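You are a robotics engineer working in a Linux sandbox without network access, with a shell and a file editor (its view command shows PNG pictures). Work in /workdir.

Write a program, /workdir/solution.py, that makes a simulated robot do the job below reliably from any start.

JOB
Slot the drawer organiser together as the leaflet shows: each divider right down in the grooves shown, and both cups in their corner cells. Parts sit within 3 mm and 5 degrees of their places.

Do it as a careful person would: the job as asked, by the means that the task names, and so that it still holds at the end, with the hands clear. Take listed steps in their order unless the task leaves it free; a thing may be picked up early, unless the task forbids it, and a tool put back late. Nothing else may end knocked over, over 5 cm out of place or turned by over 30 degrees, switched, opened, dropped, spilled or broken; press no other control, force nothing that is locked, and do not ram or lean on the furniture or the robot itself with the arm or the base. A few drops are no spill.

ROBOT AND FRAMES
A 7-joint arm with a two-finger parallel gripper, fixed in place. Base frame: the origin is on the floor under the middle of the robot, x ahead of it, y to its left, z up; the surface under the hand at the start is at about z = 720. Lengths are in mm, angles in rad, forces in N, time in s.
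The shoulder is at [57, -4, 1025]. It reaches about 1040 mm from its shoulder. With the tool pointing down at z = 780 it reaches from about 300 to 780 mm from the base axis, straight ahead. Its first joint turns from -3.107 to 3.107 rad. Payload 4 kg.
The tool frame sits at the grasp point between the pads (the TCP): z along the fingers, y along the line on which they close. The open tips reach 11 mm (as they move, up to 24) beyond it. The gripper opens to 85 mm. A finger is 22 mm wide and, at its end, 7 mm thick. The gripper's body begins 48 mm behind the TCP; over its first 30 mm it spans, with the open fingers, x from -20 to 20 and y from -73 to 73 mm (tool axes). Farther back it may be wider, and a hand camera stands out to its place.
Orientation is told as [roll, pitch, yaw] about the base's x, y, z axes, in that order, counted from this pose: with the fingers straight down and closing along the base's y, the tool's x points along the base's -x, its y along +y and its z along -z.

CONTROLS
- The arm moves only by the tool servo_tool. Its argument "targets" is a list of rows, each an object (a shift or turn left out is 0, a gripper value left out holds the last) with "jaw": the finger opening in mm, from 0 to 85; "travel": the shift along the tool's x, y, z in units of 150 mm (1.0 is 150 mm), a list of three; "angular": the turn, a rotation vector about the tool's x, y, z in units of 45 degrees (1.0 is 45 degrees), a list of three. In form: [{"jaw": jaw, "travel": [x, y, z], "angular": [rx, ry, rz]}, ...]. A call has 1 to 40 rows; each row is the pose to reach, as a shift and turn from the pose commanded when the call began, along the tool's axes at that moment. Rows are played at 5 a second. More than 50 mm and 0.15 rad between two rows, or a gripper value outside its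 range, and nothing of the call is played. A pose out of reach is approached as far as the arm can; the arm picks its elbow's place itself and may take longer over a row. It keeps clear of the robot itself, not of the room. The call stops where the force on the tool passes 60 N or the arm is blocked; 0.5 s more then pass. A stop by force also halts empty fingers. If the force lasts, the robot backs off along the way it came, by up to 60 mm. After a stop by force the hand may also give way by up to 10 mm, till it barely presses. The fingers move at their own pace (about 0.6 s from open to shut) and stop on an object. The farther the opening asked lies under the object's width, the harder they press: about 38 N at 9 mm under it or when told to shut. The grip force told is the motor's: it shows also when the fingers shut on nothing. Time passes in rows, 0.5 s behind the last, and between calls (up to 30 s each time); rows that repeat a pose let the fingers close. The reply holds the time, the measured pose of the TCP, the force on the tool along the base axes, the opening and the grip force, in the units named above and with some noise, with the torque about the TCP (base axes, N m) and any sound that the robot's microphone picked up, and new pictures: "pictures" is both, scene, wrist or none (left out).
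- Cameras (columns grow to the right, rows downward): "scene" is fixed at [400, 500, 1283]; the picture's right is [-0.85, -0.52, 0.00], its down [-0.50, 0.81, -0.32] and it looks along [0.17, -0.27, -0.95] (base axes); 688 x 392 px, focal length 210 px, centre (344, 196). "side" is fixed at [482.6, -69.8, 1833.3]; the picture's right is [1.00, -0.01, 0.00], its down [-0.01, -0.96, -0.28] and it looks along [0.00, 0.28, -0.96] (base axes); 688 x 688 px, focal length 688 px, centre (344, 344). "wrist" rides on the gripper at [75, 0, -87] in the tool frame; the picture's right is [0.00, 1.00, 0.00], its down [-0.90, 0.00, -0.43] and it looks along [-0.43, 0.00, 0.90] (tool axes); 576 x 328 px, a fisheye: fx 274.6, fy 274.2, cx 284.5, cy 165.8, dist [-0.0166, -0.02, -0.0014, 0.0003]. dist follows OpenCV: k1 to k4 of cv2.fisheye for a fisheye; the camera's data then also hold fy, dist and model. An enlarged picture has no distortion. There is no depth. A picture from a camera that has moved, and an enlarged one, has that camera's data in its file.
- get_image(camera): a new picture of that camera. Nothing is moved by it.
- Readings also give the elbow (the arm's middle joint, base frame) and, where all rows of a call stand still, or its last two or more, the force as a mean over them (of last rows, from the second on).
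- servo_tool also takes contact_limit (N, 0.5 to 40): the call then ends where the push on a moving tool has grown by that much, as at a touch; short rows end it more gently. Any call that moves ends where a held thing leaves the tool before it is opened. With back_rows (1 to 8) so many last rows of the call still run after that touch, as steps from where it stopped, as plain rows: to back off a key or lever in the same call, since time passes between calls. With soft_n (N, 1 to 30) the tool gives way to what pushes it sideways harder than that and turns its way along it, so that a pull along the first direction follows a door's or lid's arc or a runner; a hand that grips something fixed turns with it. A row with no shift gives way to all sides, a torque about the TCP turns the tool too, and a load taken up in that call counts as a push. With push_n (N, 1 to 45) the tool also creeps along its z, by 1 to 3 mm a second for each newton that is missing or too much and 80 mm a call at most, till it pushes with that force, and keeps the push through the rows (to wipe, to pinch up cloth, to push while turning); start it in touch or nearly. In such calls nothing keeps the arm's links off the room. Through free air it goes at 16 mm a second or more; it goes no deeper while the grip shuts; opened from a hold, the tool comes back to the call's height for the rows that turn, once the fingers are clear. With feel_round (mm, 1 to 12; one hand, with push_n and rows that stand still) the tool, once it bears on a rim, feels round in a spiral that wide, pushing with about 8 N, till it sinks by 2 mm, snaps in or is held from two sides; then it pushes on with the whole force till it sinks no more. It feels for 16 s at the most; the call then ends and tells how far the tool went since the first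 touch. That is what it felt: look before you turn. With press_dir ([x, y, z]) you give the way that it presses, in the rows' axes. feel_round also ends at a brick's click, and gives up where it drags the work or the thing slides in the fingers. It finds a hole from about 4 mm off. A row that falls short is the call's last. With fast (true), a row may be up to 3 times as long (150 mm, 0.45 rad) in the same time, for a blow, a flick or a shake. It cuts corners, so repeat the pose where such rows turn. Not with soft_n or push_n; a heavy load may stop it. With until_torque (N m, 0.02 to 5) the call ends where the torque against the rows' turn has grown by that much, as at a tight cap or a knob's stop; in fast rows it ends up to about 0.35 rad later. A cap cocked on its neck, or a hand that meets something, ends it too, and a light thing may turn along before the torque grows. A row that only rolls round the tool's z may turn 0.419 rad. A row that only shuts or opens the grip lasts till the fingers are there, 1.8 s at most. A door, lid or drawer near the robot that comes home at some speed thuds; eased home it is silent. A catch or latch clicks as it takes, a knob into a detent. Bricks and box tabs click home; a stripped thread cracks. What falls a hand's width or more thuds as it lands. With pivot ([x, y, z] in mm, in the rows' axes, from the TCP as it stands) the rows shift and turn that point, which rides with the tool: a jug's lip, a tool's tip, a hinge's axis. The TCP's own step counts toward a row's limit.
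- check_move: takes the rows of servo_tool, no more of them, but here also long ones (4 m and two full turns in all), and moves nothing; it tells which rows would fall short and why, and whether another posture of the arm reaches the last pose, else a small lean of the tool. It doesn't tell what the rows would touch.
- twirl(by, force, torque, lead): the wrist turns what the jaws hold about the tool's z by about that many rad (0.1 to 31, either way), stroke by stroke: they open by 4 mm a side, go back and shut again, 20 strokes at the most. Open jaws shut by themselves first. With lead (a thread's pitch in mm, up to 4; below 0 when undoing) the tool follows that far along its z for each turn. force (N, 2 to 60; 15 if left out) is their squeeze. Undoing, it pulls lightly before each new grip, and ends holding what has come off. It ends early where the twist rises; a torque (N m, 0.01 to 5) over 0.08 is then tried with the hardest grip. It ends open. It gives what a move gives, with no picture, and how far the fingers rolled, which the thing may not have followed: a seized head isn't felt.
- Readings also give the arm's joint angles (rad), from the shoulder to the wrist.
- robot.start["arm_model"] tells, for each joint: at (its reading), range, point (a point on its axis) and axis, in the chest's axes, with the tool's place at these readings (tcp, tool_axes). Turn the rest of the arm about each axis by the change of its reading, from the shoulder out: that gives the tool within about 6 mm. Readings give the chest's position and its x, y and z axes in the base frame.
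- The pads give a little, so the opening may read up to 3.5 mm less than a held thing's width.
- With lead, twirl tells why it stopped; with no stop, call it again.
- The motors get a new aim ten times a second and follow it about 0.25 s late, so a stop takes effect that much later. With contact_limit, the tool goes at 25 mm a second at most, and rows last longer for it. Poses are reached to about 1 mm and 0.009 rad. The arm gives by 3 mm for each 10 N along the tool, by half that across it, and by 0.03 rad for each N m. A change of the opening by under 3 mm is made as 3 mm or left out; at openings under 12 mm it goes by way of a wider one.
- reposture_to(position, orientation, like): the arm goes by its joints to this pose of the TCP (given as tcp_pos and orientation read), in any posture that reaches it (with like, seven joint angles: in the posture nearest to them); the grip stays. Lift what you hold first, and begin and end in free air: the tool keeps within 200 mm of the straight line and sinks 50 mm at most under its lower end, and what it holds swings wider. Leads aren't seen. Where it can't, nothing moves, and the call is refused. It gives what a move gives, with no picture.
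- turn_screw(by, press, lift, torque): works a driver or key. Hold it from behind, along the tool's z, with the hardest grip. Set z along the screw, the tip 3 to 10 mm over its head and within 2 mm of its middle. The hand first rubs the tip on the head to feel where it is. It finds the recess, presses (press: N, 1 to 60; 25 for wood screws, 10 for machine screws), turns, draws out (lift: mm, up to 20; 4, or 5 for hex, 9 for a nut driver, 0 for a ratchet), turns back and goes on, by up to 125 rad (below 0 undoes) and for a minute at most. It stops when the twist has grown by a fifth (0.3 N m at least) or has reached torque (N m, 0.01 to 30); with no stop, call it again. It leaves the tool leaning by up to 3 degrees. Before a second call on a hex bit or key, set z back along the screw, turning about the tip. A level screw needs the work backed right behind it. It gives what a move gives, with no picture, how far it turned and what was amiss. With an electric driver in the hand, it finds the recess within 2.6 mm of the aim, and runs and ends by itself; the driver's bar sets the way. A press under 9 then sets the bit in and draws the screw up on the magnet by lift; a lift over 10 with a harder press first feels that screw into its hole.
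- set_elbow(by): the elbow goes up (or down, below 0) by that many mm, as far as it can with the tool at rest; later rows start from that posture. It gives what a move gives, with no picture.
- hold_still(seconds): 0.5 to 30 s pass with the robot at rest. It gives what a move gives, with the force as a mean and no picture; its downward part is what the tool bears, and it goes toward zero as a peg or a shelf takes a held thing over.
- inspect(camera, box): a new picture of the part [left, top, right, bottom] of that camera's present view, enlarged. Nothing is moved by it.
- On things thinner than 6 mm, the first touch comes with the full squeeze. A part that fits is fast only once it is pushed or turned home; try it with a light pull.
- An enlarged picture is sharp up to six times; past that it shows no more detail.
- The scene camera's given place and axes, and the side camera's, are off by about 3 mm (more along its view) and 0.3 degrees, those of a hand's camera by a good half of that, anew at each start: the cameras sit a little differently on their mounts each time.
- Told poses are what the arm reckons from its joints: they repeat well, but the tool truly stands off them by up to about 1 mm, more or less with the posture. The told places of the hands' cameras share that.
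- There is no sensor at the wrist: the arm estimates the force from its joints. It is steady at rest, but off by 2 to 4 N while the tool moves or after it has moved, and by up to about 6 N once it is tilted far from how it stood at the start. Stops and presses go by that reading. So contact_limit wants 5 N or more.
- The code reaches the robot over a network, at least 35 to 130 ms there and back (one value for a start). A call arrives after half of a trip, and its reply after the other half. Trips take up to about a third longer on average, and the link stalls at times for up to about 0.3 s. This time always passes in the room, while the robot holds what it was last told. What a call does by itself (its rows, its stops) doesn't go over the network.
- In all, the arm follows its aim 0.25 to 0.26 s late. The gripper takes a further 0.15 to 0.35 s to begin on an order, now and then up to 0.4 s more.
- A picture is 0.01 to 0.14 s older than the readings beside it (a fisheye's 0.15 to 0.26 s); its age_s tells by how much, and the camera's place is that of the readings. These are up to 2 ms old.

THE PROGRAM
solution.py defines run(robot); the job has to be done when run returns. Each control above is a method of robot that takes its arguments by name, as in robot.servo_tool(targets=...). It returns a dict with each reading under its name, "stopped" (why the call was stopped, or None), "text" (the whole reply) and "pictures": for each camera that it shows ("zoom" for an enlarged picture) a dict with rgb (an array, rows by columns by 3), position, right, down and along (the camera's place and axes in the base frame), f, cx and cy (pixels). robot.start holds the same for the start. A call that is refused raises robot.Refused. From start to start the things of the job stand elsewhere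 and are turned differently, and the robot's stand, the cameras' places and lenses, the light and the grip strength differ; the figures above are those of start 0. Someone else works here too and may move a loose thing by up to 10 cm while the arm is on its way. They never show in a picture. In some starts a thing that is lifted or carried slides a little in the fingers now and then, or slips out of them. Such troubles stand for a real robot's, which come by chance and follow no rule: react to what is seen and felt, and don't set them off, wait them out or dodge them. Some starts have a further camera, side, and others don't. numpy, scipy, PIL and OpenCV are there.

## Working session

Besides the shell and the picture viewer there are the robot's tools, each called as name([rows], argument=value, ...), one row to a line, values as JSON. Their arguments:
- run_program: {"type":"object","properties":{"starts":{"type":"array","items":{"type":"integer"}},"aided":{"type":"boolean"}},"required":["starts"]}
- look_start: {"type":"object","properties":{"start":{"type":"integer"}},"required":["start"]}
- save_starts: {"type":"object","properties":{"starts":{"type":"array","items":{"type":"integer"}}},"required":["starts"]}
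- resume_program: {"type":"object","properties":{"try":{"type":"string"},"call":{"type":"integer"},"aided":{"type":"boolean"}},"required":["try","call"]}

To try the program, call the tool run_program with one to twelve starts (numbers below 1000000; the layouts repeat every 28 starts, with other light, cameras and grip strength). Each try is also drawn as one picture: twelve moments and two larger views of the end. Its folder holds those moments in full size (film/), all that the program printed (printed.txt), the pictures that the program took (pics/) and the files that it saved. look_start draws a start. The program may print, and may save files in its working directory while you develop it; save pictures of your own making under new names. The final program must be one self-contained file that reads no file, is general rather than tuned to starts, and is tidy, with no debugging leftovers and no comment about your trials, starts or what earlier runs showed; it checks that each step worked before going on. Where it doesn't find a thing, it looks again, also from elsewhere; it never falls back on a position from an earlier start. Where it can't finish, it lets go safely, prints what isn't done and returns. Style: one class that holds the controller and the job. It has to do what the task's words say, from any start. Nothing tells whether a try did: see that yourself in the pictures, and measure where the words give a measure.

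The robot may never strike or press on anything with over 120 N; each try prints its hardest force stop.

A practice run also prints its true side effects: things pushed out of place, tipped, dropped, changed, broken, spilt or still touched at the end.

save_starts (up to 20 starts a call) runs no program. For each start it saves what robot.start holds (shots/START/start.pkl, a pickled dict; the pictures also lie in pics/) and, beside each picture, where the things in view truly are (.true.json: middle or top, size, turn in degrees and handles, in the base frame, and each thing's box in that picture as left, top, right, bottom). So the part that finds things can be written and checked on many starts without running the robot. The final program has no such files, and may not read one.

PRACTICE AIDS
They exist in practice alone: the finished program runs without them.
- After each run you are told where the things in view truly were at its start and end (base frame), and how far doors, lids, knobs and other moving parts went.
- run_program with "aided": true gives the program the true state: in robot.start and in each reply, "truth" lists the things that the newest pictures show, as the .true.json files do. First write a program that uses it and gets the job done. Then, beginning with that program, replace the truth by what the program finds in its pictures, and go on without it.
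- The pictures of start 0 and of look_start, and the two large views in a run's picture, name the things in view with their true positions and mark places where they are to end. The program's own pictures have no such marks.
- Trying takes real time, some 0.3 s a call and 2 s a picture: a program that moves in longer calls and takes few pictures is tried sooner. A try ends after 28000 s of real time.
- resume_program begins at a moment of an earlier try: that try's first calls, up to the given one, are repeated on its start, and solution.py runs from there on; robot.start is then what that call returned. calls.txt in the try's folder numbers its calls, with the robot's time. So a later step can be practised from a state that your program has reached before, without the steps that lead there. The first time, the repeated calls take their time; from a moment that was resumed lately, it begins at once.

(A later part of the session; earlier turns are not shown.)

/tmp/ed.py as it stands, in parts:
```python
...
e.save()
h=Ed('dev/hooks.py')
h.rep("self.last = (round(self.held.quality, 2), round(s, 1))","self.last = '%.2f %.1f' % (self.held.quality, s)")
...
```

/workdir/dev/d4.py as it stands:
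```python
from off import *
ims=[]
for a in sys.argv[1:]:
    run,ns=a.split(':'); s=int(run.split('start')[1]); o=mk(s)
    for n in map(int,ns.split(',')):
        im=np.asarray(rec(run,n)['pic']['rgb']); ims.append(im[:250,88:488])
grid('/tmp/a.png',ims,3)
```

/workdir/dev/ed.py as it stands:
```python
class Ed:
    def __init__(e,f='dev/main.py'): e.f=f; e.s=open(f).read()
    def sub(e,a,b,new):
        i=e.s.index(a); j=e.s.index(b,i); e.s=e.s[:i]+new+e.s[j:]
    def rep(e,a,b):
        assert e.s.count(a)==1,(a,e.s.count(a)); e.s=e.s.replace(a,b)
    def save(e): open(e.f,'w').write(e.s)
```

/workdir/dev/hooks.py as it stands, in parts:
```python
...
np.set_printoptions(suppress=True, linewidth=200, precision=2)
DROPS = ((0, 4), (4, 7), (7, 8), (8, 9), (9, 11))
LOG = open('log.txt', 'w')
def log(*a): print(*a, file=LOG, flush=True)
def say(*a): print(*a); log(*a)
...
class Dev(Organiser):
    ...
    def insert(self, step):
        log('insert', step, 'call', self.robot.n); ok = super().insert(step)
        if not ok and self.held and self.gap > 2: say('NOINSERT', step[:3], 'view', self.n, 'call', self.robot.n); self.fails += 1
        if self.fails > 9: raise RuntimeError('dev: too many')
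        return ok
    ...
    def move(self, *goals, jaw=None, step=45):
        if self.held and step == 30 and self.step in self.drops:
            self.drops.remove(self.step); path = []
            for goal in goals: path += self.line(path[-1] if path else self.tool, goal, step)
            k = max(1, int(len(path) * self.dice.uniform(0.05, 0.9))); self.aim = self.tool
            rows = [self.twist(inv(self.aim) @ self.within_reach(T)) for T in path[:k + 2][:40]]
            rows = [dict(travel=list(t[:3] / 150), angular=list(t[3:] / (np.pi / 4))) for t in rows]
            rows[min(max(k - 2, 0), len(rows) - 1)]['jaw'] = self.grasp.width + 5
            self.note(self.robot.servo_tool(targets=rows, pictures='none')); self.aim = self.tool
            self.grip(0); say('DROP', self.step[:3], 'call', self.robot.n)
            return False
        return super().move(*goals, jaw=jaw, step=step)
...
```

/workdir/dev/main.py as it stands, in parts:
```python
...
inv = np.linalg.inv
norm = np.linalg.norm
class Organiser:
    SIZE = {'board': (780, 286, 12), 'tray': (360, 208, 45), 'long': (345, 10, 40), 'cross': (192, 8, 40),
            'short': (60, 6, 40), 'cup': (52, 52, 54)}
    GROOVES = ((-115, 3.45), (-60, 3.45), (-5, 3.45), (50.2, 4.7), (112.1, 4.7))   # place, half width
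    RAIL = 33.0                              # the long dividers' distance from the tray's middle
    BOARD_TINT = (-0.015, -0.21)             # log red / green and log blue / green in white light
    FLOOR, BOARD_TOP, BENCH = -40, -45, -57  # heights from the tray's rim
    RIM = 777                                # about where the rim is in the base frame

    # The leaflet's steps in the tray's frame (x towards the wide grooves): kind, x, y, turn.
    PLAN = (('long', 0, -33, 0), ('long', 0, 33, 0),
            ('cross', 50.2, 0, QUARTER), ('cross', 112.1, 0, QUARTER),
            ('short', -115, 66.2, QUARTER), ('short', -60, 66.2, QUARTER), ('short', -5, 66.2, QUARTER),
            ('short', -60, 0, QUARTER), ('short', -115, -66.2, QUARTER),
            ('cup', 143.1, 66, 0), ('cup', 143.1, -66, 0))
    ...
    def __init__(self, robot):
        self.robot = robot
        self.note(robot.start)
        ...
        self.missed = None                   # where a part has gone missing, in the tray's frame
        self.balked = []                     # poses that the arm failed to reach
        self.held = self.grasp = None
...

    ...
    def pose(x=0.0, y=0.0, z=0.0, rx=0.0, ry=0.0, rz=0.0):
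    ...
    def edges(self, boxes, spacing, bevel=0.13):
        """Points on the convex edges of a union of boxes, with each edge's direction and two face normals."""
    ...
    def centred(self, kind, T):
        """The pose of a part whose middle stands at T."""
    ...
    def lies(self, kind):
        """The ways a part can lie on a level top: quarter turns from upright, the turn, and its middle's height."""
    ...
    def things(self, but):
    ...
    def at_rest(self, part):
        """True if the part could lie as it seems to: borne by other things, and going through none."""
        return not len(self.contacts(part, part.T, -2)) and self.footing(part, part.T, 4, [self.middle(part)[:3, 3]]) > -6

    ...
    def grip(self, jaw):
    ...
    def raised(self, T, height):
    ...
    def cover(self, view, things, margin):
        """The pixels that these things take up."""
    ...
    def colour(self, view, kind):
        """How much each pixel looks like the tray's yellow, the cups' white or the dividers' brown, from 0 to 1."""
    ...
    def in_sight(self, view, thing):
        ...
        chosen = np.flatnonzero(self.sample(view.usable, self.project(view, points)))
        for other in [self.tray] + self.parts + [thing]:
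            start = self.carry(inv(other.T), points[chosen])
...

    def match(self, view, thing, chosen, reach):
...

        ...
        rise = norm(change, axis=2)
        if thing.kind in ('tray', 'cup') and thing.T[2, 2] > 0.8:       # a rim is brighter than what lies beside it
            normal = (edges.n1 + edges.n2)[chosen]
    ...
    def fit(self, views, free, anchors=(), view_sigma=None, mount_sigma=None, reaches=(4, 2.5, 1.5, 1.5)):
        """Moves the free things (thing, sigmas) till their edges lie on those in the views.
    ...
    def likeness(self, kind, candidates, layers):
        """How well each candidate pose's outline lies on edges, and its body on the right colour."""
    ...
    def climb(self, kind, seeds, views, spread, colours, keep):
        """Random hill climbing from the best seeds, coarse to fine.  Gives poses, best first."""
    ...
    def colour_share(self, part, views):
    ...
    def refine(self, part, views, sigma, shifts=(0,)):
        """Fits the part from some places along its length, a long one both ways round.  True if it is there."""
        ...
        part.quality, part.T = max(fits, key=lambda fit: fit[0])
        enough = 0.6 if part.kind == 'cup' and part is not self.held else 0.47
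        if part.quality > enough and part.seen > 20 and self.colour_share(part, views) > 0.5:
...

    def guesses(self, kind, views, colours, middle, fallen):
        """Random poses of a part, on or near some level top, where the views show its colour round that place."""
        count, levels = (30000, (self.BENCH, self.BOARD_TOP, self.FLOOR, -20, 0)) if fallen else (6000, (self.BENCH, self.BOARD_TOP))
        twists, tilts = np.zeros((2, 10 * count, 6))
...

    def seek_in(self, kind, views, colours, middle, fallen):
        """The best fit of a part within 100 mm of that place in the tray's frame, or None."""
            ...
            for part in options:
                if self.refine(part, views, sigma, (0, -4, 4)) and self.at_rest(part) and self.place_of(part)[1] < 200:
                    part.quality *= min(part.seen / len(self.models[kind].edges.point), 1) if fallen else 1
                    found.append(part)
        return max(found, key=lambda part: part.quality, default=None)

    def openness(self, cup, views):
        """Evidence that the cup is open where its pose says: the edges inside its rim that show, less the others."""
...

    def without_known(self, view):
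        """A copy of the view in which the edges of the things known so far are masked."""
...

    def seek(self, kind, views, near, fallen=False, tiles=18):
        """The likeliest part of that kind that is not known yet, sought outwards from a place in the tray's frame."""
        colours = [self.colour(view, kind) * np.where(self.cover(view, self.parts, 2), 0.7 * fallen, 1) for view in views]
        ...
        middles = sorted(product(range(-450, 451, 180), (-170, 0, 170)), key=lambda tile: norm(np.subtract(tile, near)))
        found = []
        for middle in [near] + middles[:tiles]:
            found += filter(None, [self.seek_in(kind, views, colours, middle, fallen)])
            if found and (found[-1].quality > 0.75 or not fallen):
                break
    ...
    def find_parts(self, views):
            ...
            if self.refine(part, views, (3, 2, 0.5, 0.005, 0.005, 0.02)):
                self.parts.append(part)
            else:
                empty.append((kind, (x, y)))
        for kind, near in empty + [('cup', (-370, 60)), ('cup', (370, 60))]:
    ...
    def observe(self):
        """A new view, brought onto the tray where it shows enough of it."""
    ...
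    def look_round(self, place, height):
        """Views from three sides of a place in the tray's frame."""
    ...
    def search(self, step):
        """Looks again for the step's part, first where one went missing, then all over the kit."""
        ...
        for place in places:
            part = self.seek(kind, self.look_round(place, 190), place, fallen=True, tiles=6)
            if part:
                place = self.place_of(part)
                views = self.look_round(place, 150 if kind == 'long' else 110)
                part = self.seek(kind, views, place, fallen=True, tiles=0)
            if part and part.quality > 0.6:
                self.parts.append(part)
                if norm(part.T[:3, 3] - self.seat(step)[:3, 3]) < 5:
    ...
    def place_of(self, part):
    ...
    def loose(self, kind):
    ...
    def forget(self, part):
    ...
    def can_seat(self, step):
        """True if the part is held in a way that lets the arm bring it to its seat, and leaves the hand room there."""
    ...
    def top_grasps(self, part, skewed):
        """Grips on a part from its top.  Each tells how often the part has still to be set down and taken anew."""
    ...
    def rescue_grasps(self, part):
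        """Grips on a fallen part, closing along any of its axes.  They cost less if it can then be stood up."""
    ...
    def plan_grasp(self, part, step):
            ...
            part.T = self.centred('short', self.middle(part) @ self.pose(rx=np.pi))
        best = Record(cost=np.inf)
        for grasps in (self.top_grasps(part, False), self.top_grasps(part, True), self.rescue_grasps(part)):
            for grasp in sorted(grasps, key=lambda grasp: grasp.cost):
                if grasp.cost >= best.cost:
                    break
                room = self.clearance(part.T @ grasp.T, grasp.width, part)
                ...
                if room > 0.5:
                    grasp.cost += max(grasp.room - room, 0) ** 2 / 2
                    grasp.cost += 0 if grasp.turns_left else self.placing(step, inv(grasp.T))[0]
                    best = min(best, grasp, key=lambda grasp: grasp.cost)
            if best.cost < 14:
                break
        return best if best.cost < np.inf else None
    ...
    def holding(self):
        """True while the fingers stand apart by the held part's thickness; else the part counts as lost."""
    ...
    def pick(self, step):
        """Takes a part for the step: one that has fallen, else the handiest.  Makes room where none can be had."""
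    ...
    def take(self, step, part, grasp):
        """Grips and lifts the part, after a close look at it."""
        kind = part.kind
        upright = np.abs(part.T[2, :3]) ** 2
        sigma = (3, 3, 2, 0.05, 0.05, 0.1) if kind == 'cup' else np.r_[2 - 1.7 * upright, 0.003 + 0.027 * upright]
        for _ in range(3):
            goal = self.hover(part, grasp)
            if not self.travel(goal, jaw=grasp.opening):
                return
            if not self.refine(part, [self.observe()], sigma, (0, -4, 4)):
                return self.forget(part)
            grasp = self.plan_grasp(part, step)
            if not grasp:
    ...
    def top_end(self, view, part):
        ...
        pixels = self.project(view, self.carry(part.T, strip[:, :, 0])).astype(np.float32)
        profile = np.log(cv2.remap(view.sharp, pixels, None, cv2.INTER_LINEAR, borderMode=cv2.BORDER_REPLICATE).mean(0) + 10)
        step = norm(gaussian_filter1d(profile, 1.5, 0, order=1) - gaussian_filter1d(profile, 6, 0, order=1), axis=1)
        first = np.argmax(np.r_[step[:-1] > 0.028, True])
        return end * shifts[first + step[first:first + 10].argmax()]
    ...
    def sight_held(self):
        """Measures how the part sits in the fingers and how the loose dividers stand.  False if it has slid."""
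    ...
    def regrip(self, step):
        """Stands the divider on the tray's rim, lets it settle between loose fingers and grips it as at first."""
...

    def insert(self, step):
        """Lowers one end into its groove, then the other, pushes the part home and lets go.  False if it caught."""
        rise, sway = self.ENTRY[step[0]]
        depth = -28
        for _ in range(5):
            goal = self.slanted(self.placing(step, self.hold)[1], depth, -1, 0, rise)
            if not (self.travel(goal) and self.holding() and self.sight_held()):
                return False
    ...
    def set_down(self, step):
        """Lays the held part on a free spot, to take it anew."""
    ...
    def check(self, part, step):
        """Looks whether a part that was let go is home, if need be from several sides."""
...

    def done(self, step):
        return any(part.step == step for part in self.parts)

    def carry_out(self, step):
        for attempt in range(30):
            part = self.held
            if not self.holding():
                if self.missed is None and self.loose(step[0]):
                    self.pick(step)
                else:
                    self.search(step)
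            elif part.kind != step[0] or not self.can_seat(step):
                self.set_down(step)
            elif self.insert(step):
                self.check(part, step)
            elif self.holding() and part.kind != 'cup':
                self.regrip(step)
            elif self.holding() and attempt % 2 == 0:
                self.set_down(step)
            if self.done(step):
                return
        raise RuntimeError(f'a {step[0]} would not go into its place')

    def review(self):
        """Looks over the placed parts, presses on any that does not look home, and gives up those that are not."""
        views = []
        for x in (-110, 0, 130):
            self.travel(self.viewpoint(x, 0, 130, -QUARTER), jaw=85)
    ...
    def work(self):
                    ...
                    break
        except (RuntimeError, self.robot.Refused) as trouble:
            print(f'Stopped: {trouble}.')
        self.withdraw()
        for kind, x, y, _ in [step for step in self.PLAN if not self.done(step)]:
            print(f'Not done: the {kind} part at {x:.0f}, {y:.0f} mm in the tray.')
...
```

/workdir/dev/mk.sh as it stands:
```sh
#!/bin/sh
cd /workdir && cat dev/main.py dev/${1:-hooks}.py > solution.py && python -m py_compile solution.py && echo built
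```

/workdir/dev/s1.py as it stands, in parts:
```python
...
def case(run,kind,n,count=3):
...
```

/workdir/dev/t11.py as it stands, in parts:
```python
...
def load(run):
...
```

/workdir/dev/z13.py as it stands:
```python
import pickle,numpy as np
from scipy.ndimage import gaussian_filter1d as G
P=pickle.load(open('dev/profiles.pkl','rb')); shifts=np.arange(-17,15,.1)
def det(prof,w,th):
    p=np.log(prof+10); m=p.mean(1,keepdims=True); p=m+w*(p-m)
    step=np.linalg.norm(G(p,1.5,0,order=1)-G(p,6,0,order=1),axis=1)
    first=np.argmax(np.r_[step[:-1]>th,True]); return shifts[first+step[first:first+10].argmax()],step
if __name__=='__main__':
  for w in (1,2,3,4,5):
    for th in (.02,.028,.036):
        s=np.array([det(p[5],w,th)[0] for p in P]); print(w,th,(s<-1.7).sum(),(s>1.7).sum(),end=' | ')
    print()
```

View /tmp/a.png

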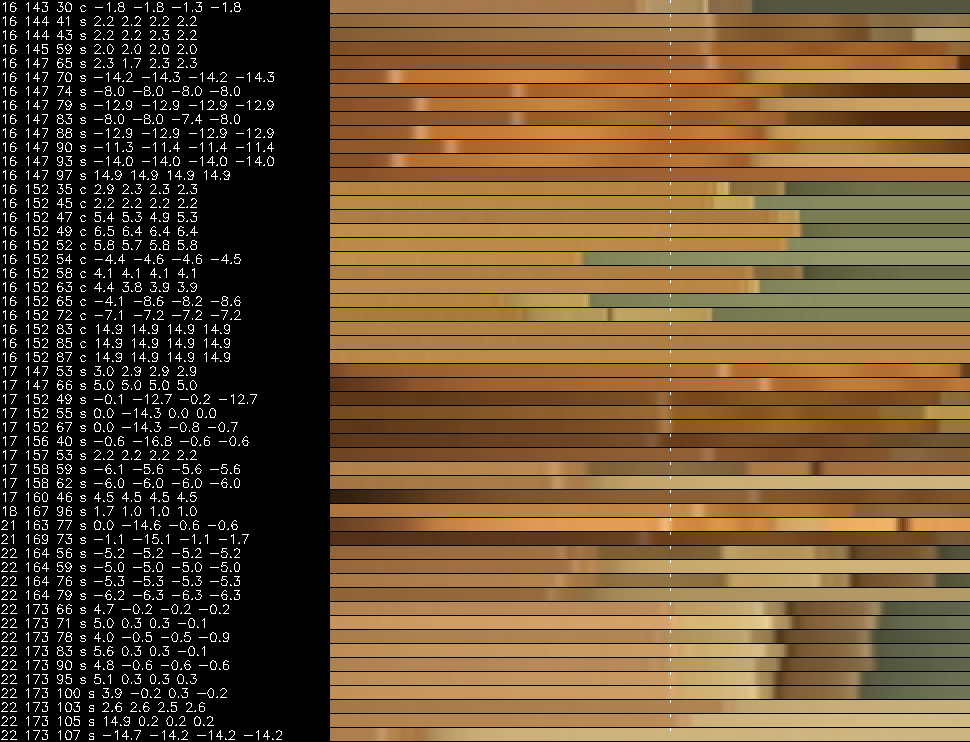

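```bash
cd /workdir; export OMP_NUM_THREADS=1 OPENBLAS_NUM_THREADS=1; cat > dev/z15.py <<'EOF'
from z13 import *
E=np.array([det(p[5],4,.028)[0] for p in P]); E1=np.array([det(p[5],1,.028)[0] for p in P])
ok=np.abs(E)<1.7
def st(prof,M,off):
    p=np.log(prof+off)@M.T
    return np.linalg.norm(G(p,1.5,0,order=1)-G(p,6,0,order=1),axis=1)
for off in (10,25):
  for wr,wb in ((0,0),(2,0),(3,0),(4,0),(5,0),(3,1.5),(4,2)):
    M=np.r_[np.eye(3),[[wr,-wr,0],[0,-wb,wb]]]
    N,S=[],[]
    for p,e in zip(np.array(P,object)[ok],E[ok]):
        s=st(p[5],M,off); N.append(s[shifts<e-2.2].max()); S.append(s[np.abs(shifts-e)<1.2].max())
    print(off,wr,wb,'noise',np.sort(N)[[-10,-3,-1]].round(3),'signal',np.sort(S)[[0,2,9,30]].round(3))
print(np.percentile((E-E1)[ok&(np.abs(E1)<1.7)],[1,10,50,90,99]),np.std(E[ok]),np.std(E1[np.abs(E1)<1.7]))
EOF
python3 dev/z15.py
```

```text
10 0 0 noise [0.012 0.016 0.019] signal [0.02  0.021 0.03  0.04 ]
10 2 0 noise [0.013 0.016 0.019] signal [0.02  0.021 0.032 0.044]
10 3 0 noise [0.014 0.017 0.019] signal [0.02  0.022 0.035 0.046]
10 4 0 noise [0.016 0.019 0.019] signal [0.022 0.025 0.035 0.05 ]
10 5 0 noise [0.019 0.021 0.022] signal [0.023 0.03  0.037 0.058]
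10 3 1.5 noise [0.016 0.018 0.019] signal [0.023 0.025 0.036 0.051]
10 4 2 noise [0.018 0.021 0.021] signal [0.026 0.029 0.04  0.056]
25 0 0 noise [0.009 0.011 0.014] signal [0.018 0.018 0.026 0.034]
25 2 0 noise [0.01  0.012 0.014] signal [0.018 0.018 0.028 0.038]
25 3 0 noise [0.011 0.012 0.014] signal [0.018 0.019 0.03  0.04 ]
25 4 0 noise [0.013 0.015 0.015] signal [0.019 0.022 0.031 0.045]
25 5 0 noise [0.015 0.017 0.018] signal [0.021 0.027 0.032 0.05 ]
25 3 1.5 noise [0.012 0.013 0.014] signal [0.02  0.022 0.032 0.043]
25 4 2 noise [0.014 0.015 0.016] signal [0.023 0.025 0.035 0.048]
[-0.8 -0.1  0.   0.   0.6] 0.4652131583184471 0.4544382269974551
```

```bash
cd /workdir; export OMP_NUM_THREADS=1 OPENBLAS_NUM_THREADS=1; cat > dev/e8.py <<'EOF'
from ed import Ed
e=Ed('dev/main.py')
e.rep("""borderMode=cv2.BORDER_REPLICATE).mean(0) + 10)
""","""borderMode=cv2.BORDER_REPLICATE).mean(0) + 25)
        profile = np.c_[profile, (profile[:, ::2] - profile[:, 1:2]) * (4, 2)]      # hue counts more than brightness
""")
e.rep("step[:-1] > 0.028","step[:-1] > 0.021")
e.rep("    def insert(self, step):","    def insert(self, step, wary):")
e.rep('''pushes the part home and lets go.  False if it caught."""''','''pushes the part home and lets go.

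        False if it caught or, being wary, if it seems to have slid in the fingers."""''')
e.rep("self.holding() and self.sight_held()):","self.holding() and (self.sight_held() or not wary)):")
e.rep("for other in [self.tray] + self.parts + [thing]:","for other in filter(None, self.things(thing) + [thing]):")
e.rep("""        best = Record(cost=np.inf)
        for grasps in (self.top_grasps(part, False), self.top_grasps(part, True), self.rescue_grasps(part)):
            for grasp in sorted(grasps, key=lambda grasp: grasp.cost):
                if grasp.cost >= best.cost:
""","""        best, placing = Record(cost=np.inf), 0
        for grasps in (self.top_grasps(part, False), self.top_grasps(part, True), self.rescue_grasps(part)):
            for grasp in sorted(grasps, key=lambda grasp: grasp.cost):
                if grasp.cost >= best.cost:
""")
e.rep("""                    grasp.cost += max(grasp.room - room, 0) ** 2 / 2
                    grasp.cost += 0 if grasp.turns_left else self.placing(step, inv(grasp.T))[0]
                    best = min(best, grasp, key=lambda grasp: grasp.cost)
            if best.cost < 14:
""","""                    grasp.placing = placing if grasp.turns_left else self.placing(step, inv(grasp.T))[0]
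                    grasp.cost += max(grasp.room - room, 0) ** 2 / 2 + grasp.placing
                    best = min(best, grasp, key=lambda grasp: grasp.cost)
            placing = best.placing if best.cost < np.inf else 0         # a part that is set down has still to be placed
            if best.cost - placing < 12:
""")
e.rep("""                if self.refine(part, views, sigma, (0, -4, 4)) and self.at_rest(part) and self.place_of(part)[1] < 200:
                    part.quality *= min(part.seen / len(self.models[kind].edges.point), 1) if fallen else 1
                    found.append(part)
""","""                if self.refine(part, views, sigma, (0, -4, 4)) and self.place_of(part)[1] < 200:
                    self.settle(part, views)
                    part.quality *= min(part.seen / len(self.models[kind].edges.point), 1) if fallen else 1
                    part.quality *= 1 if self.at_rest(part) else 0.72
                    found += [part] * (fallen or part.quality > 0.47)
""")
e.rep("""    def openness(self, cup, views):""",'''    def settle(self, part, views):
        """Lays a part that is nearly flat on a level top down on it, unless the views speak against that."""
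        middle = inv(self.tray.T) @ self.middle(part)
        upright = np.abs(middle[2, :3]) == np.abs(middle[2, :3]).max()
        normal = middle[:3, :3] @ (upright * np.sign(middle[2, :3]))
        sink = min(np.array(self.LEVELS) + upright @ self.SIZE[part.kind] / 2 - middle[2, 3], key=abs)
        if normal[2] > 0.985 and abs(sink) < 4:
            middle[:3, :3] = self.pose(0, 0, 0, *np.cross(normal, (0, 0, 1)))[:3, :3] @ middle[:3, :3]
            flat = Record(kind=part.kind, T=self.centred(part.kind, self.raised(self.tray.T @ middle, sink)))
            self.fit(views, [(flat, np.r_[3 - 2.9 * upright, 0.001 + 0.05 * upright])])
            if flat.quality > part.quality - 0.06:
                part.T, part.quality = flat.T, max(flat.quality, part.quality)

    def openness(self, cup, views):''')
e.rep("""    RIM = 777 ""","""    LEVELS = (BENCH, BOARD_TOP, FLOOR, -20, 0)      # what a part may lie on; -20 is a notch's bottom
    RIM = 777 """)
e.rep("(30000, (self.BENCH, self.BOARD_TOP, self.FLOOR, -20, 0)) if fallen else (6000, (self.BENCH, self.BOARD_TOP))","(30000, self.LEVELS) if fallen else (6000, self.LEVELS[:2])")
e.rep("""            if not self.refine(part, [self.observe()], sigma, (0, -4, 4)):
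                return self.forget(part)
""","""            if not self.refine(part, [self.observe()], sigma, (0, -4, 4)) and part is not just_found:
                return self.forget(part)
""")
e.rep("""        kind = part.kind
        upright = np.abs(part.T[2, :3]) ** 2
""","""        kind, just_found, self.just_found = part.kind, self.just_found, None
        upright = np.abs(part.T[2, :3]) ** 2
""")
e.rep("""                self.parts.append(part)
                if norm(part.T""","""                self.parts.append(part)
                self.just_found = part
                if norm(part.T""")
e.rep("""        self.balked = []  ""","""        self.just_found = None               # a part that several views have shown a moment ago
        self.balked = []  """)
e.sub("    def carry_out(self, step):","    def review(self):",'''    def carry_out(self, step):
        failures = 0
        for _ in range(30):
            part = self.held
            if not self.holding():
                if self.missed is None and self.loose(step[0]):
                    self.pick(step)
                else:
                    self.search(step)
            elif part.kind != step[0] or not self.can_seat(step):
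                self.set_down(step)
            elif self.insert(step, wary=failures % 3 < 2):
                self.check(part, step)
            elif self.holding():
                failures += 1
                if part.kind != 'cup':
                    self.regrip(step)
                elif failures % 3 != 1:
                    self.set_down(step)
            if self.done(step):
                return
        raise RuntimeError(f'a {step[0]} would not go into its place')

''')
e.sub("            for _ in range(3):\n                for step in self.PLAN:","        except (RuntimeError",'''            for _ in range(2 * len(self.PLAN)):
                self.carry_out(self.undone()[0])
                if not self.undone():
                    self.review()
                if not self.undone():
                    break
''')
e.rep("[step for step in self.PLAN if not self.done(step)]:","self.undone():")
e.rep("""    def done(self, step):
        return any(part.step == step for part in self.parts)
""","""    def undone(self):
        return [step for step in self.PLAN if all(part.step != step for part in self.parts)]
""")
e.rep("if self.done(step):","if step not in self.undone():")
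e.save()
e=Ed('dev/hooks.py')
e.rep("def insert(self, step):","def insert(self, step, wary):"); e.rep("super().insert(step)","super().insert(step, wary)")
e.rep("self.grip(0); say('DROP'","self.grip(0); self.reply['stopped'] = 'left'; say('DROP'")
e.save()
EOF
python3 dev/e8.py; python3 dev/s2.py > /tmp/cases.txt; tr '|' '\n' < /tmp/cases.txt | awk '$1>136' | awk '{e=$NF; sub("e","",e); if (e<0||e>3) printf "%s|", $0}' | tr -s ' '
```

```text
 143 164 short 88 h190 [ 77 1 -18] off199 e8 | 147 164 short 102 h190 [ 83 3 -37] off392 e417 | 148 164 short 105 h110 [ 83 3 -37] off424 e417 | 149 164 short 108 h190 [ 83 3 -37] off88 e9 | 150 164 short 111 h110 [ 83 3 -37] off40 e-1 | 151 164 short 114 h190 [ 83 3 -37] off157 e5 | 152 164 short 117 h110 [ 83 3 -37] off41 e9 | 154 164 short 123 h110 [ 83 3 -37] off102 e9 | 160 164 short 143 h110 [ 83 3 -37] off41 e-1 | 164 164 short 156 h110 [ 94 3 -37] off41 e5 | 170 164 short 176 h110 [ 87 5 -37] off41 e-1 | 174 164 short 189 h110 [ 85 5 -37] off39 e-1 | 176 164 short 195 h110 [ 85 5 -37] off41 e-1 | 178 164 short 201 h110 [ 85 5 -37] off39 e-1 | 179 164 short 204 h190 [ 85 5 -37] off366 e-1 | 180 164 short 207 h190 [ 85 5 -37] off390 e437 | 181 164 short 210 h110 [ 85 5 -37] off447 e-1 | 182 164 short 213 h189 [ 85 5 -37] off196 e-1 | 183 164 short 216 h190 [ 85 5 -37] off237 e9 | 184 164 short 219 h110 [ 85 5 -37] off38 e-1 | 186 164 short 231 h110 [ 85 5 -37] off39 e4 | 187 164 short 235 h190 [110 9 -37] off234 e68 | 194 164 cup 277 h110 [-372 -7 -9] off41 e-1 | 195 164 cup 280 h190 [-372 -7 -9] off374 e-1 | 196 164 cup 283 h190 [-372 -7 -9] off391 e-1 | 198 164 cup 289 h110 [-372 -7 -9] off41 e-1 | 200 164 cup 295 h110 [-372 -7 -9] off41 e-1 | 201 164 cup 298 h190 [-372 -7 -9] off653 e-1 | 202 164 cup 301 h190 [-372 -7 -9]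 off663 e-1 | 205 170 short 42 h190 [-160 64 7] off243 e329 | 206 170 short 45 h110 [-160 64 7] off347 e-1 | 209 170 short 54 h190 [-160 64 7] off251 e-1 | 222 172 short 46 h190 [-104 -3 -37] off175 e7 | 231 173 short 117 h110 [140 -54 -15] off150 e-1 | 232 173 short 120 h190 [140 -54 -15] off163 e-1 | 233 173 short 123 h190 [140 -54 -15] off159 e-1 | 235 173 short 129 h110 [140 -54 -15] off140 e-1 | 236 173 short 132 h190 [140 -54 -15] off427 e-1 | 238 173 short 138 h110 [140 -54 -15] off175 e-1 |
```

```bash
cd /workdir; export OMP_NUM_THREADS=1 OPENBLAS_NUM_THREADS=1; cat > dev/s5.py <<'EOF'
from s1 import *
C=pickle.load(open('dev/cases.pkl','rb'))
for i in map(int,sys.argv[1:]):
    run,kind,n,near,tr,_=C[i]
    o,vs,near,_=case(run,kind,n-3,6); t=time.time(); near=near+[0,40*(run[2]>'1')]
    out=[]
    for v in (vs[:3],vs[3:],vs):
        p=o.seek(kind,v,near,True,0)
        out.append('q%.2f e%.1f up%.2f'%(p.quality,norm((inv(o.tray.T)@o.middle(p))[:3,3]-tr),np.abs(p.T[2,:3]).max()) if p else 'None')
    print(i,run[-3:],kind,' | '.join(out),'%.0fs'%(time.time()-t),flush=True)
EOF
(python3 dev/s5.py 150 152 160 164 170 174 176 194 198 > /tmp/1.txt 2>&1 &  python3 dev/s5.py 178 186 208 211 213 218 223 240 45 89 > /tmp/2.txt 2>&1; wait); cat /tmp/1.txt /tmp/2.txt
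```

```text
150 164 short q0.64 e2.2 up0.98 | q0.62 e11.5 up0.94 | q0.75 e0.8 up1.00 15s
152 164 short q0.48 e9.2 up0.94 | q0.68 e8.1 up0.96 | q0.79 e0.7 up1.00 16s
160 164 short q0.74 e1.0 up1.00 | q0.70 e1.7 up1.00 | q0.66 e0.9 up1.00 13s
164 164 short q0.68 e0.5 up1.00 | q0.56 e1.5 up1.00 | q0.63 e0.8 up1.00 14s
170 164 short q0.59 e1.4 up1.00 | q0.55 e4.7 up0.99 | q0.58 e1.3 up1.00 14s
174 164 short q0.63 e1.6 up1.00 | q0.70 e2.6 up0.99 | q0.63 e1.9 up0.99 15s
176 164 short q0.58 e4.9 up0.98 | q0.61 e3.0 up0.99 | q0.60 e1.4 up1.00 14s
194 164 cup q0.69 e1.4 up0.81 | None | q0.62 e1.5 up0.81 26s
198 164 cup q0.77 e1.2 up0.82 | None | q0.64 e1.5 up0.81 21s
178 164 short q0.77 e0.8 up1.00 | q0.53 e1.5 up1.00 | q0.42 e8.5 up0.95 14s
186 164 short q0.70 e1.8 up1.00 | q0.68 e3.8 up0.99 | q0.62 e1.3 up1.00 15s
208 170 short q0.50 e9.3 up0.89 | q0.51 e0.8 up0.83 | q0.56 e1.3 up0.83 16s
211 170 short q0.81 e1.2 up0.83 | q0.64 e1.2 up0.84 | q0.66 e1.1 up0.83 16s
213 170 short q0.67 e3.7 up0.83 | q0.66 e1.4 up0.83 | q0.68 e1.1 up0.83 15s
218 171 short q0.17 e167.5 up0.71 | q0.37 e118.8 up0.79 | q0.80 e124.6 up1.00 19s
223 172 short q0.45 e37.8 up0.76 | q0.61 e1.5 up1.00 | q0.38 e1.7 up0.98 16s
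240 173 short q0.78 e0.7 up0.76 | q0.37 e61.4 up0.99 | q0.89 e1.3 up0.76 21s
45 164 short q0.95 e1.8 up0.85 | q0.65 e0.8 up0.85 | q0.72 e1.3 up0.85 10s
89 169 short q0.69 e0.9 up0.79 | q0.70 e1.2 up0.78 | q0.68 e1.1 up0.77 19s
```

```bash
cd /workdir; export OMP_NUM_THREADS=1 OPENBLAS_NUM_THREADS=1; cp dev/main.py dev/main_v6.py; cat > dev/s6.py <<'EOF'
from s1 import *
C=pickle.load(open('dev/cases.pkl','rb'))
out=[]; seen={}
def feats(o,p,vs,ws):
    kind=p.kind; ins=[];halo=[];un=[]
    for v in vs:
        c=o.colour(v,kind); own=o.cover(v,[p],0); ring=o.cover(v,[p],5)&~o.cover(v,[p],2); kn=o.cover(v,[q for q in o.parts if (q.kind=='cup')==(kind=='cup')],2); u=v.usable>0
        ins.append((c[own&u].sum(),(own&u).sum())); halo.append((c[ring&u&~kn].sum(),(ring&u&~kn).sum())); un.append((c[own&u&~kn].sum(),(own&u&~kn).sum()))
    colours=[o.colour(v,kind)*np.where(o.cover(v,o.parts,2),0.7,1) for v in vs]
    like=o.likeness(kind,p.T[None],[(v,cv2.GaussianBlur(v.field,(0,0),.6)*1.24,c*0) for v,c in zip(ws,colours)])[0]
    return dict(ins=np.sum(ins,0),halo=np.sum(halo,0),un=np.sum(un,0),like=like,col=o.colour_share(p,ws))
for i,(run,kind,n,near,tr,_) in enumerate(C):
    key=(run,kind,tuple(np.round(tr/15)) if tr is not None else None); seen[key]=seen.get(key,0)+1
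    if tr is None or seen[key]>8 or i%2!=int(sys.argv[1]): continue
    o,vs,near,_=case(run,kind,n); ws=[o.without_known(v) for v in vs]; cands=[]
    rest=o.at_rest
    def spy(p):
        r=rest(p); cands.append((Record(**vars(p)),r)); return r
    o.at_rest=spy
    o.seek(kind,vs,near,True,1)
    for p,r in cands:
        out.append(dict(i=i,kind=kind,q=p.quality,seen=p.seen,rest=r,T=p.T,err=norm((inv(o.tray.T)@o.middle(p))[:3,3]-tr),**feats(o,p,vs,ws)))
    pickle.dump(out,open(f'dev/cands{sys.argv[1]}.pkl','wb'))
print('done')
EOF
(python3 dev/s6.py 0 > /tmp/1.txt 2>&1 &  python3 dev/s6.py 1 > /tmp/2.txt 2>&1; wait); cat /tmp/1.txt /tmp/2.txt
```

```text
Still running in the background as job /tmp/bash_jobs.1000/8a6b6f23c035 (pid 6262).
```

```bash
cd /workdir; export OMP_NUM_THREADS=1 OPENBLAS_NUM_THREADS=1; cat /tmp/1.txt /tmp/2.txt | tail -4; cat > dev/s7.py <<'EOF'
from off import *
D=sum((pickle.load(open(f'dev/cands{k}.pkl','rb')) for k in (0,1)),[])
C=pickle.load(open('dev/cases.pkl','rb'))
for d in D:
    d['h']=d['halo'][0]/(d['halo'][1]+30); d['u']=d['un'][0]/(d['un'][1]+100); d['in']=d['ins'][0]/(d['ins'][1]+1); d['uf']=d['un'][0]/(d['ins'][1]+1)
if __name__=='__main__':
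  for kind in ('short','cross','long','cup'):
    T=[max([d for d in D if d['i']==i and d['err']<4],key=lambda d:d['q']*(1 if d['rest'] else .72),default=None) for i in {d['i'] for d in D if d['kind']==kind}]; T=[t for t in T if t]
    F=[d for d in D if d['kind']==kind and d['err']>(25 if kind!='long' else 40)]
    print(kind,len(T),len(F),'rest',np.mean([t['rest'] for t in T]).round(2),np.mean([t['rest'] for t in F]).round(2) if F else '')
    for f in ('q','like','col','in','h','u','uf'):
        print('  ',f,np.percentile([t[f] for t in T],[0,3,10,50,90,100]),np.percentile([t[f] for t in F],[0,10,50,90,97,100]) if F else '')
EOF
python3 dev/s7.py
```

```text
done
done
short 69 1311 rest 0.94 0.03
   q [0.3  0.64 0.67 0.81 0.93 0.98] [0.07 0.18 0.4  0.6  0.67 0.85]
   like [0.33 0.51 0.58 0.73 0.86 0.93] [-0.03  0.24  0.39  0.51  0.55  0.65]
   col [0.64 0.74 0.83 0.98 0.99 0.99] [0.49 0.6  0.8  0.97 0.98 0.99]
   in [0.41 0.48 0.56 0.87 0.98 1.  ] [0.32 0.58 0.77 0.92 0.97 1.  ]
   h [0.   0.   0.   0.01 0.22 0.38] [0.   0.04 0.24 0.53 0.7  0.85]
   u [0.39 0.46 0.54 0.85 0.96 0.98] [0.   0.02 0.59 0.78 0.85 0.94]
   uf [0.37 0.39 0.5  0.73 0.89 0.96] [0.   0.   0.36 0.73 0.94 1.  ]
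cross 13 6 rest 1.0 0.0
   q [0.68 0.71 0.77 0.89 0.94 0.94] [0.14 0.15 0.28 0.48 0.48 0.48]
   like [0.72 0.73 0.73 0.78 0.88 0.89] [0.3  0.3  0.38 0.41 0.41 0.41]
   col [0.85 0.86 0.89 0.97 0.98 0.99] [0.62 0.65 0.7  0.74 0.74 0.74]
   in [0.72 0.73 0.76 0.91 0.97 0.99] [0.51 0.54 0.64 0.71 0.73 0.74]
   h [0.   0.   0.   0.01 0.19 0.23] [0.11 0.2  0.42 0.51 0.53 0.54]
   u [0.71 0.73 0.76 0.9  0.96 0.99] [0.42 0.46 0.58 0.66 0.69 0.71]
   uf [0.72 0.72 0.73 0.78 0.9  0.91] [0.32 0.38 0.45 0.55 0.6  0.63]
long 19 170 rest 1.0 0.07
   q [0.67 0.68 0.7  0.75 0.8  0.82] [0.06 0.28 0.53 0.65 0.66 0.75]
   like [0.64 0.65 0.68 0.77 0.85 0.86] [0.07 0.32 0.58 0.82 0.86 0.88]
   col [0.91 0.92 0.94 0.98 0.99 0.99] [0.58 0.77 0.88 0.98 0.98 0.98]
   in [0.82 0.83 0.86 0.95 0.97 0.99] [0.51 0.63 0.77 0.95 0.96 0.96]
   h [0.   0.   0.   0.03 0.17 0.32] [0.01 0.03 0.08 0.32 0.34 0.48]
   u [0.81 0.83 0.86 0.94 0.96 0.98] [0.   0.02 0.74 0.94 0.96 0.97]
   uf [0.82 0.83 0.86 0.92 0.96 0.96] [0.   0.   0.76 0.9  0.94 0.94]
cup 30 4 rest 1.0 0.0
   q [0.67 0.69 0.77 0.88 0.96 0.97] [0.31 0.31 0.34 0.53 0.59 0.61]
   like [0.53 0.67 0.69 0.82 0.94 0.99] [0.3  0.31 0.33 0.46 0.49 0.51]
   col [0.64 0.68 0.71 0.97 0.98 0.98] [0.92 0.92 0.93 0.94 0.94 0.94]
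   in [0.59 0.61 0.62 0.89 0.98 1.  ] [0.73 0.75 0.79 0.81 0.81 0.81]
   h [0.   0.   0.   0.   0.   0.08] [0.6  0.66 0.81 0.81 0.81 0.81]
   u [0.59 0.6  0.61 0.88 0.98 0.99] [0.73 0.74 0.78 0.79 0.79 0.8 ]
   uf [0.59 0.61 0.62 0.89 0.98 1.  ] [0.73 0.75 0.79 0.81 0.81 0.81]
```

```bash
cd /workdir; export OMP_NUM_THREADS=1 OPENBLAS_NUM_THREADS=1; cat > dev/s8.py <<'EOF'
from s7 import *
for name,f in (('q',lambda d:d['q']*(1 if d['rest'] else .72)),('q+like',lambda d:(d['q']+d['like'])/2*(1 if d['rest'] else .8)),('q+like-h',lambda d:((d['q']+d['like'])/2-.3*d['h'])*(1 if d['rest'] else .8)),('q-h',lambda d:(d['q']-.3*d['h'])*(1 if d['rest'] else .75))):
    T,F,lost,bad=[],[],[],[]
    for i in {d['i'] for d in D}:
        c=[d for d in D if d['i']==i]; t=max([f(d) for d in c if d['err']<4],default=0); x=max([f(d) for d in c if d['err']>(25 if d['kind']!='long' else 40)],default=0)
        if t: T.append(t)
        if x: F.append(x)
        if t and max(map(f,c))>t: lost.append((i,round(max(c,key=f)['err'])))
        if x>.56: bad.append(i)
    print(name,'true',np.sort(T)[:8],'false',np.sort(F)[-8:],'lost',lost,'bad',bad)
print([(i,round(norm(C[i][3][:2]-C[i][4][:2]))) for i in sorted({d['i'] for d in D}) if not any(d['i']==i and d['err']<4 for d in D) and norm(C[i][3][:2]-C[i][4][:2])<130])
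EOF
python3 dev/s8.py
```

```text
q true [0.22 0.56 0.59 0.6  0.61 0.64 0.64 0.64] false [0.56 0.57 0.6  0.61 0.61 0.62 0.7  0.71] lost [(154, 18)] bad [7, 31, 118, 148, 207, 231, 237]
q+like true [0.25 0.56 0.57 0.57 0.58 0.59 0.61 0.61] false [0.54 0.54 0.56 0.57 0.59 0.61 0.61 0.65] lost [(154, 18)] bad [9, 98, 118, 207, 237]
q+like-h true [0.24 0.56 0.56 0.56 0.57 0.58 0.58 0.58] false [0.51 0.52 0.52 0.55 0.59 0.59 0.59 0.64] lost [(154, 18)] bad [9, 98, 118, 237]
q-h true [0.22 0.56 0.58 0.6  0.62 0.62 0.63 0.63] false [0.54 0.55 0.57 0.58 0.6  0.62 0.69 0.71] lost [(154, 18)] bad [7, 31, 118, 207, 231, 237]
[(6, 109), (17, 67), (103, 122), (194, 41), (198, 41), (200, 41), (215, 130), (219, 40)]
```

```bash
cd /workdir; export OMP_NUM_THREADS=1 OPENBLAS_NUM_THREADS=1; cat > dev/e9.py <<'EOF'
from ed import Ed
e=Ed('dev/main.py')
e.rep("thing.T[2, 2] > 0.8:       # a rim","thing.T[2, 2] > 0.9:       # a rim")
e.rep("enough = 0.6 if part.kind == 'cup' and part is not self.held else 0.47","enough = 0.55 if part.kind == 'cup' and part is not self.held else 0.47")
e.sub("    def seek_in(self","    def settle(self",'''    def candidates(self, kind, views, colours, middle, fallen):
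        """Likely poses of a part within 100 mm of that place in the tray's frame."""
        seeds = self.guesses(kind, views, colours, middle, fallen)
        swing = min(8 / self.SIZE[kind][0], 0.15)
        spread = np.array((6, 5, 5, 0.12, swing, swing) if fallen or kind == 'cup' else (8, 4, 2, 0, 0, swing))
        return self.climb(kind, seeds, views, spread, colours, keep=240 if fallen else 64) if len(seeds) > 100 else []

    def best_fit(self, kind, poses, views, fallen):
        """The part that fits the views best, starting from these poses and either way up, or None."""
        sigma = (3, 3, 3, 0.1, 0.1, 0.1) if fallen or kind == 'cup' else (5, 3, 2, 0.01, 0.01, 0.05)
        flips = [turn for rank, turn, _ in self.lies(kind) if rank == 0 or fallen and (rank == 2 or kind == 'cup')]
        found, tried = [], []
        for T in poses:
            middle = self.middle(Record(kind=kind, T=T))
            if any(norm(middle[:3, 3] - other) < 3 for other in tried):
                continue
            tried.append(middle[:3, 3])
            options = [Record(kind=kind, T=self.centred(kind, middle @ flip), step=None, fallen=fallen) for flip in flips]
            if kind == 'cup' and fallen:
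                for part in options:
                    self.fit(views, [(part, sigma)])
                options = [max(options, key=lambda part: self.openness(part, views))]
            for part in options:
                if self.refine(part, views, sigma, (0, -4, 4)) and self.place_of(part)[1] < 200:
                    self.settle(part, views)
                    part.quality *= min(part.seen / len(self.models[kind].edges.point), 1) if fallen else 1
                    part.quality *= 1 if self.at_rest(part) else 0.72
                    found += [part] * (fallen or part.quality > 0.5)
        return max(found, key=lambda part: part.quality, default=None)

''')
e.rep("fallen=False, tiles=18):","fallen=False, tiles=18, hint=None):")
e.rep("""        found = []
        for middle in [near] + middles[:tiles]:
            found += filter(None, [self.seek_in(kind, views, colours, middle, fallen)])
""","""        found = list(filter(None, [hint and self.best_fit(kind, [hint.T], views, fallen)]))
        for middle in [near] + middles[:tiles]:
            poses = self.candidates(kind, views, colours, middle, fallen)
            found += filter(None, [self.best_fit(kind, poses, views, fallen)])
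""")
e.rep("""            part = self.seek(kind, self.look_round(place, 190), place, fallen=True, tiles=6)
            if part:
                place = self.place_of(part)
                views = self.look_round(place, 150 if kind == 'long' else 110)
                part = self.seek(kind, views, place, fallen=True, tiles=0)
            if part and part.quality > 0.6:
""","""            views = self.look_round(place, 190)
            part = self.seek(kind, views, place, fallen=True, tiles=6)
            if part:
                views += self.look_round(self.place_of(part), 150)
                part = self.seek(kind, views, self.place_of(part), fallen=True, tiles=0, hint=part)
            if part and part.quality > 0.55:
""")
e.save()
e=Ed('dev/hooks.py')
e.rep("""fallen=False, tiles=18):
        t = time.time(); p = super().seek(kind, views, near, fallen, tiles)""","""fallen=False, **k):
        t = time.time(); p = super().seek(kind, views, near, fallen, **k)""")
e.rep("DROPS = ((0, 4), (4, 7), (7, 8), (8, 9), (9, 11))","DROPS = ()")
e.save()
EOF
python3 dev/e9.py; cat dev/t7.py | head -30; python3 dev/s5.py 194 219 2>&1 | tail -3
```

```text
from t4 import *
import os
for run in RUNS[int(sys.argv[1])::2]:
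    c='/tmp/sv_%s.pkl'%run[5:]
    if not os.path.exists(c): pickle.dump(surveyed(run),open(c,'wb'))
    s,o,vs=pickle.load(open(c,'rb')); t=time.time(); o.models={k:o.build_model(k) for k in o.SIZE}
    o.find_parts(vs); out=''
    for p in o.parts:
        if p.kind=='cup':
            c=(p.T@o.pose(z=-27))[:3,3]; tr=min(truecups(s),key=lambda x:norm(c-x['centre']))
            out+=' %s q%.2f tilt %.0f/%d'%((c-tr['centre']).round(),p.quality,np.degrees(np.arccos(p.T[2,2])),tr['tilt'])
    print(s,len(o.parts),out,[round(float(p.quality),2) for p in o.parts if p.kind=='long'],round(time.time()-t,1))
194 164 cup q0.70 e1.6 up0.81 | None | q0.62 e1.5 up0.81 24s
219 171 short q0.77 e22.9 up0.79 | q0.61 e14.3 up1.00 | q0.73 e5.5 up0.99 24s
```

```bash
cd /workdir; export OMP_NUM_THREADS=1 OPENBLAS_NUM_THREADS=1; sed -i 's/    o.find_parts(vs); out=/    o.board=Record(kind="board",T=o.tray.T@o.pose(z=-45)); o.find_parts(vs); out=/' dev/t7.py; (python3 dev/t7.py 0 > /tmp/1.txt 2>&1 &  python3 dev/t7.py 1 > /tmp/2.txt 2>&1; wait); cat /tmp/1.txt /tmp/2.txt | cut -c1-150; tr '|' '\n' < /tmp/cases.txt | grep -E "^ ?(218|219) "; python3 dev/d4.py 022_start171:52,53,54,55,56,57
```

```text
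Traceback (most recent call last):
  File "/workdir/dev/t7.py", line 7, in <module>
    o.board=Record(kind="board",T=o.tray.T@o.pose(z=-45)); o.find_parts(vs); out=''
                                                           ~~~~~~~~~~~~^^^^
  File "/workdir/dev/main.py", line 807, in find_parts
    self.parts += filter(None, [self.seek(kind, views, near)])
                                ~~~~~~~~~^^^^^^^^^^^^^^^^^^^
  File "/workdir/dev/main.py", line 793, in seek
    found += filter(None, [self.best_fit(kind, poses, views, fallen)])
                           ~~~~~~~~~~~~~^^^^^^^^^^^^^^^^^^^^^^^^^^^^
  File "/workdir/dev/main.py", line 746, in best_fit
    found += [part] * (fallen or part.quality > 0.5)
             ~~~~~~~^~~~~~~~~~~~~~~~~~~~~~~~~~~~~~~~
TypeError: can't multiply sequence by non-int of type 'numpy.bool'
Traceback (most recent call last):
  File "/workdir/dev/t7.py", line 7, in <module>
    o.board=Record(kind="board",T=o.tray.T@o.pose(z=-45)); o.find_parts(vs); out=''
                                                           ~~~~~~~~~~~~^^^^
  File "/workdir/dev/main.py", line 807, in find_parts
    self.parts += filter(None, [self.seek(kind, views, near)])
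                                ~~~~~~~~~^^^^^^^^^^^^^^^^^^^
  File "/workdir/dev/main.py", line 793, in seek
    found += filter(None, [self.best_fit(kind, poses, views, fallen)])
                           ~~~~~~~~~~~~~^^^^^^^^^^^^^^^^^^^^^^^^^^^^
  File "/workdir/dev/main.py", line 746, in best_fit
    found += [part] * (fallen or part.quality > 0.5)
             ~~~~~~~^~~~~~~~~~~~~~~~~~~~~~~~~~~~~~~~
TypeError: can't multiply sequence by non-int of type 'numpy.bool'
 218 171 short 52 h190 [ 25  76 -10] off274 e24 
 219 171 short 55 h110 [ 25  76 -10] off40 e10 
```

View /tmp/a.png

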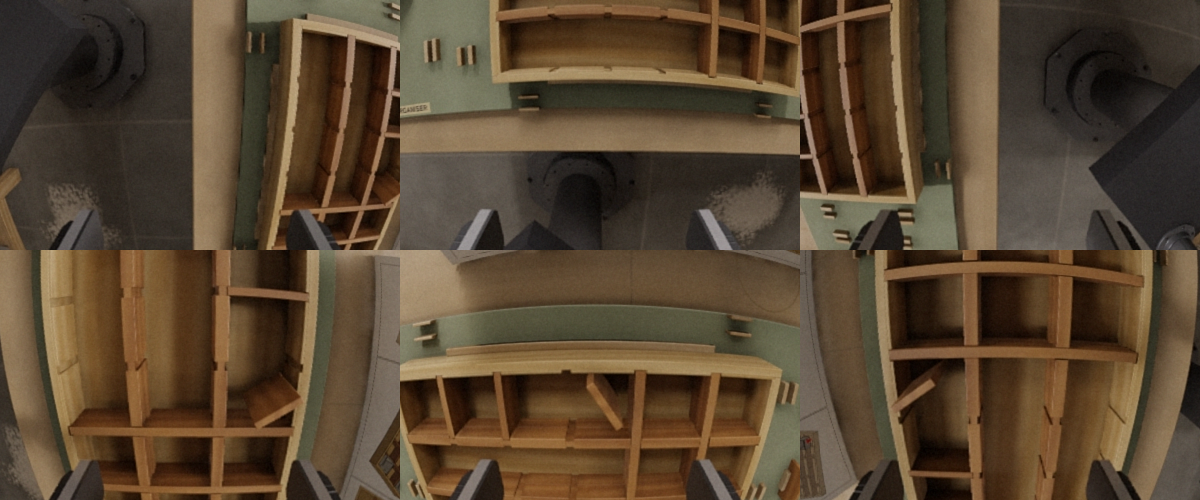

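```bash
cd /workdir; export OMP_NUM_THREADS=1 OPENBLAS_NUM_THREADS=1; python3 - <<'EOF'
import sys; sys.path.insert(0,'dev')
from ed import Ed
e=Ed('dev/main.py')
e.rep("""                    found += [part] * (fallen or part.quality > 0.5)
""","""                    if fallen or part.quality > 0.5:
                        found.append(part)
""")
e.save()
EOF
grep -n '\] \* (\|\] \* bool' dev/main.py; (python3 dev/t7.py 0 > /tmp/1.txt 2>&1 &  python3 dev/t7.py 1 > /tmp/2.txt 2>&1; wait); cat /tmp/1.txt /tmp/2.txt | cut -c1-150; sh dev/mk.sh
```

```text
166:                        point = axes[a] * (box[a, 0] + share * length) + axes[b] * box[b, i] + axes[c] * box[c, j]
167:                        rows.append((point, axes[a], axes[b] * (2 * i - 1), axes[c] * (2 * j - 1)))
200:        turns += [(1, 0, QUARTER), (1, 0, -QUARTER)] * (kind == 'cup')
849:        places = [self.missed] * (self.missed is not None) + [(x, y) for x in (0, -280, 280) for y in (70, -90)]
1035:                    choices += [(20 * rank + 3 * on_tray + cost, rank, T)] * bool(cost < np.inf)
1 11  [ 1. -0. -0.] q0.93 tilt 0/0 [1. 0. 0.] q0.85 tilt 0/0 [0.77, 0.68] 6.7
112 11  [ 0. -0.  1.] q0.68 tilt 15/15 [ 0. -1. -2.] q0.52 tilt 1/0 [0.68, 0.58] 6.8
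119 11  [ 0.  0. -0.] q0.83 tilt 0/0 [ 1. -1. -1.] q0.80 tilt 18/18 [0.79, 0.66] 6.6
123 11  [-0. -0.  0.] q0.95 tilt 0/0 [ 2. -0. -1.] q0.82 tilt 16/16 [0.71, 0.67] 6.4
130 11  [-0.  1.  0.] q0.93 tilt 0/0 [-0. -0.  0.] q0.83 tilt 0/0 [0.69, 0.69] 6.6
134 11  [ 1. -0.  0.] q0.81 tilt 0/0 [ 2. -0. -1.] q0.72 tilt 18/17 [0.57, 0.61] 10.7
137 11  [ 0.  0. -0.] q0.94 tilt 0/0 [ 1. -1. -0.] q0.96 tilt 0/0 [0.76, 0.73] 6.5
9 11  [0. 0. 1.] q0.81 tilt 14/14 [ 0. -1.  0.] q0.76 tilt 0/0 [0.64, 0.63] 10.3
118 11  [-0.  0. -0.] q0.73 tilt 0/0 [ 2. -0. -0.] q0.76 tilt 14/15 [0.73, 0.65] 6.7
122 11  [-1.  1. -0.] q0.92 tilt 0/0 [-0.  1. -0.] q0.87 tilt 0/0 [0.79, 0.68] 6.2
127 11  [-0.  0.  0.] q0.85 tilt 0/0 [ 2. -2. -2.] q0.79 tilt 13/13 [0.66, 0.62] 6.6
132 11  [-1.  2.  0.] q0.90 tilt 0/0 [1. 2. 0.] q0.84 tilt 0/0 [0.82, 0.71] 7.0
135 11  [-1.  0.  0.] q0.86 tilt 0/0 [ 2.  0. -0.] q0.83 tilt 15/15 [0.78, 0.64] 6.1
139 11  [-0. -0.  0.] q0.91 tilt 0/0 [ 0. -1. -1.] q0.89 tilt 1/0 [0.74, 0.61] 6.7
built
```

```bash
cd /workdir; export OMP_NUM_THREADS=1 OPENBLAS_NUM_THREADS=1; sed -i 's/if fallen or part.quality > 0.5:/if fallen or part.quality > 0.47:/; s/self.contacts(part, part.T, -2))/self.contacts(part, part.T, -2.5))/' dev/main.py; cp dev/main.py dev/main_v6.py; sh dev/mk.sh
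```

```text
built
```

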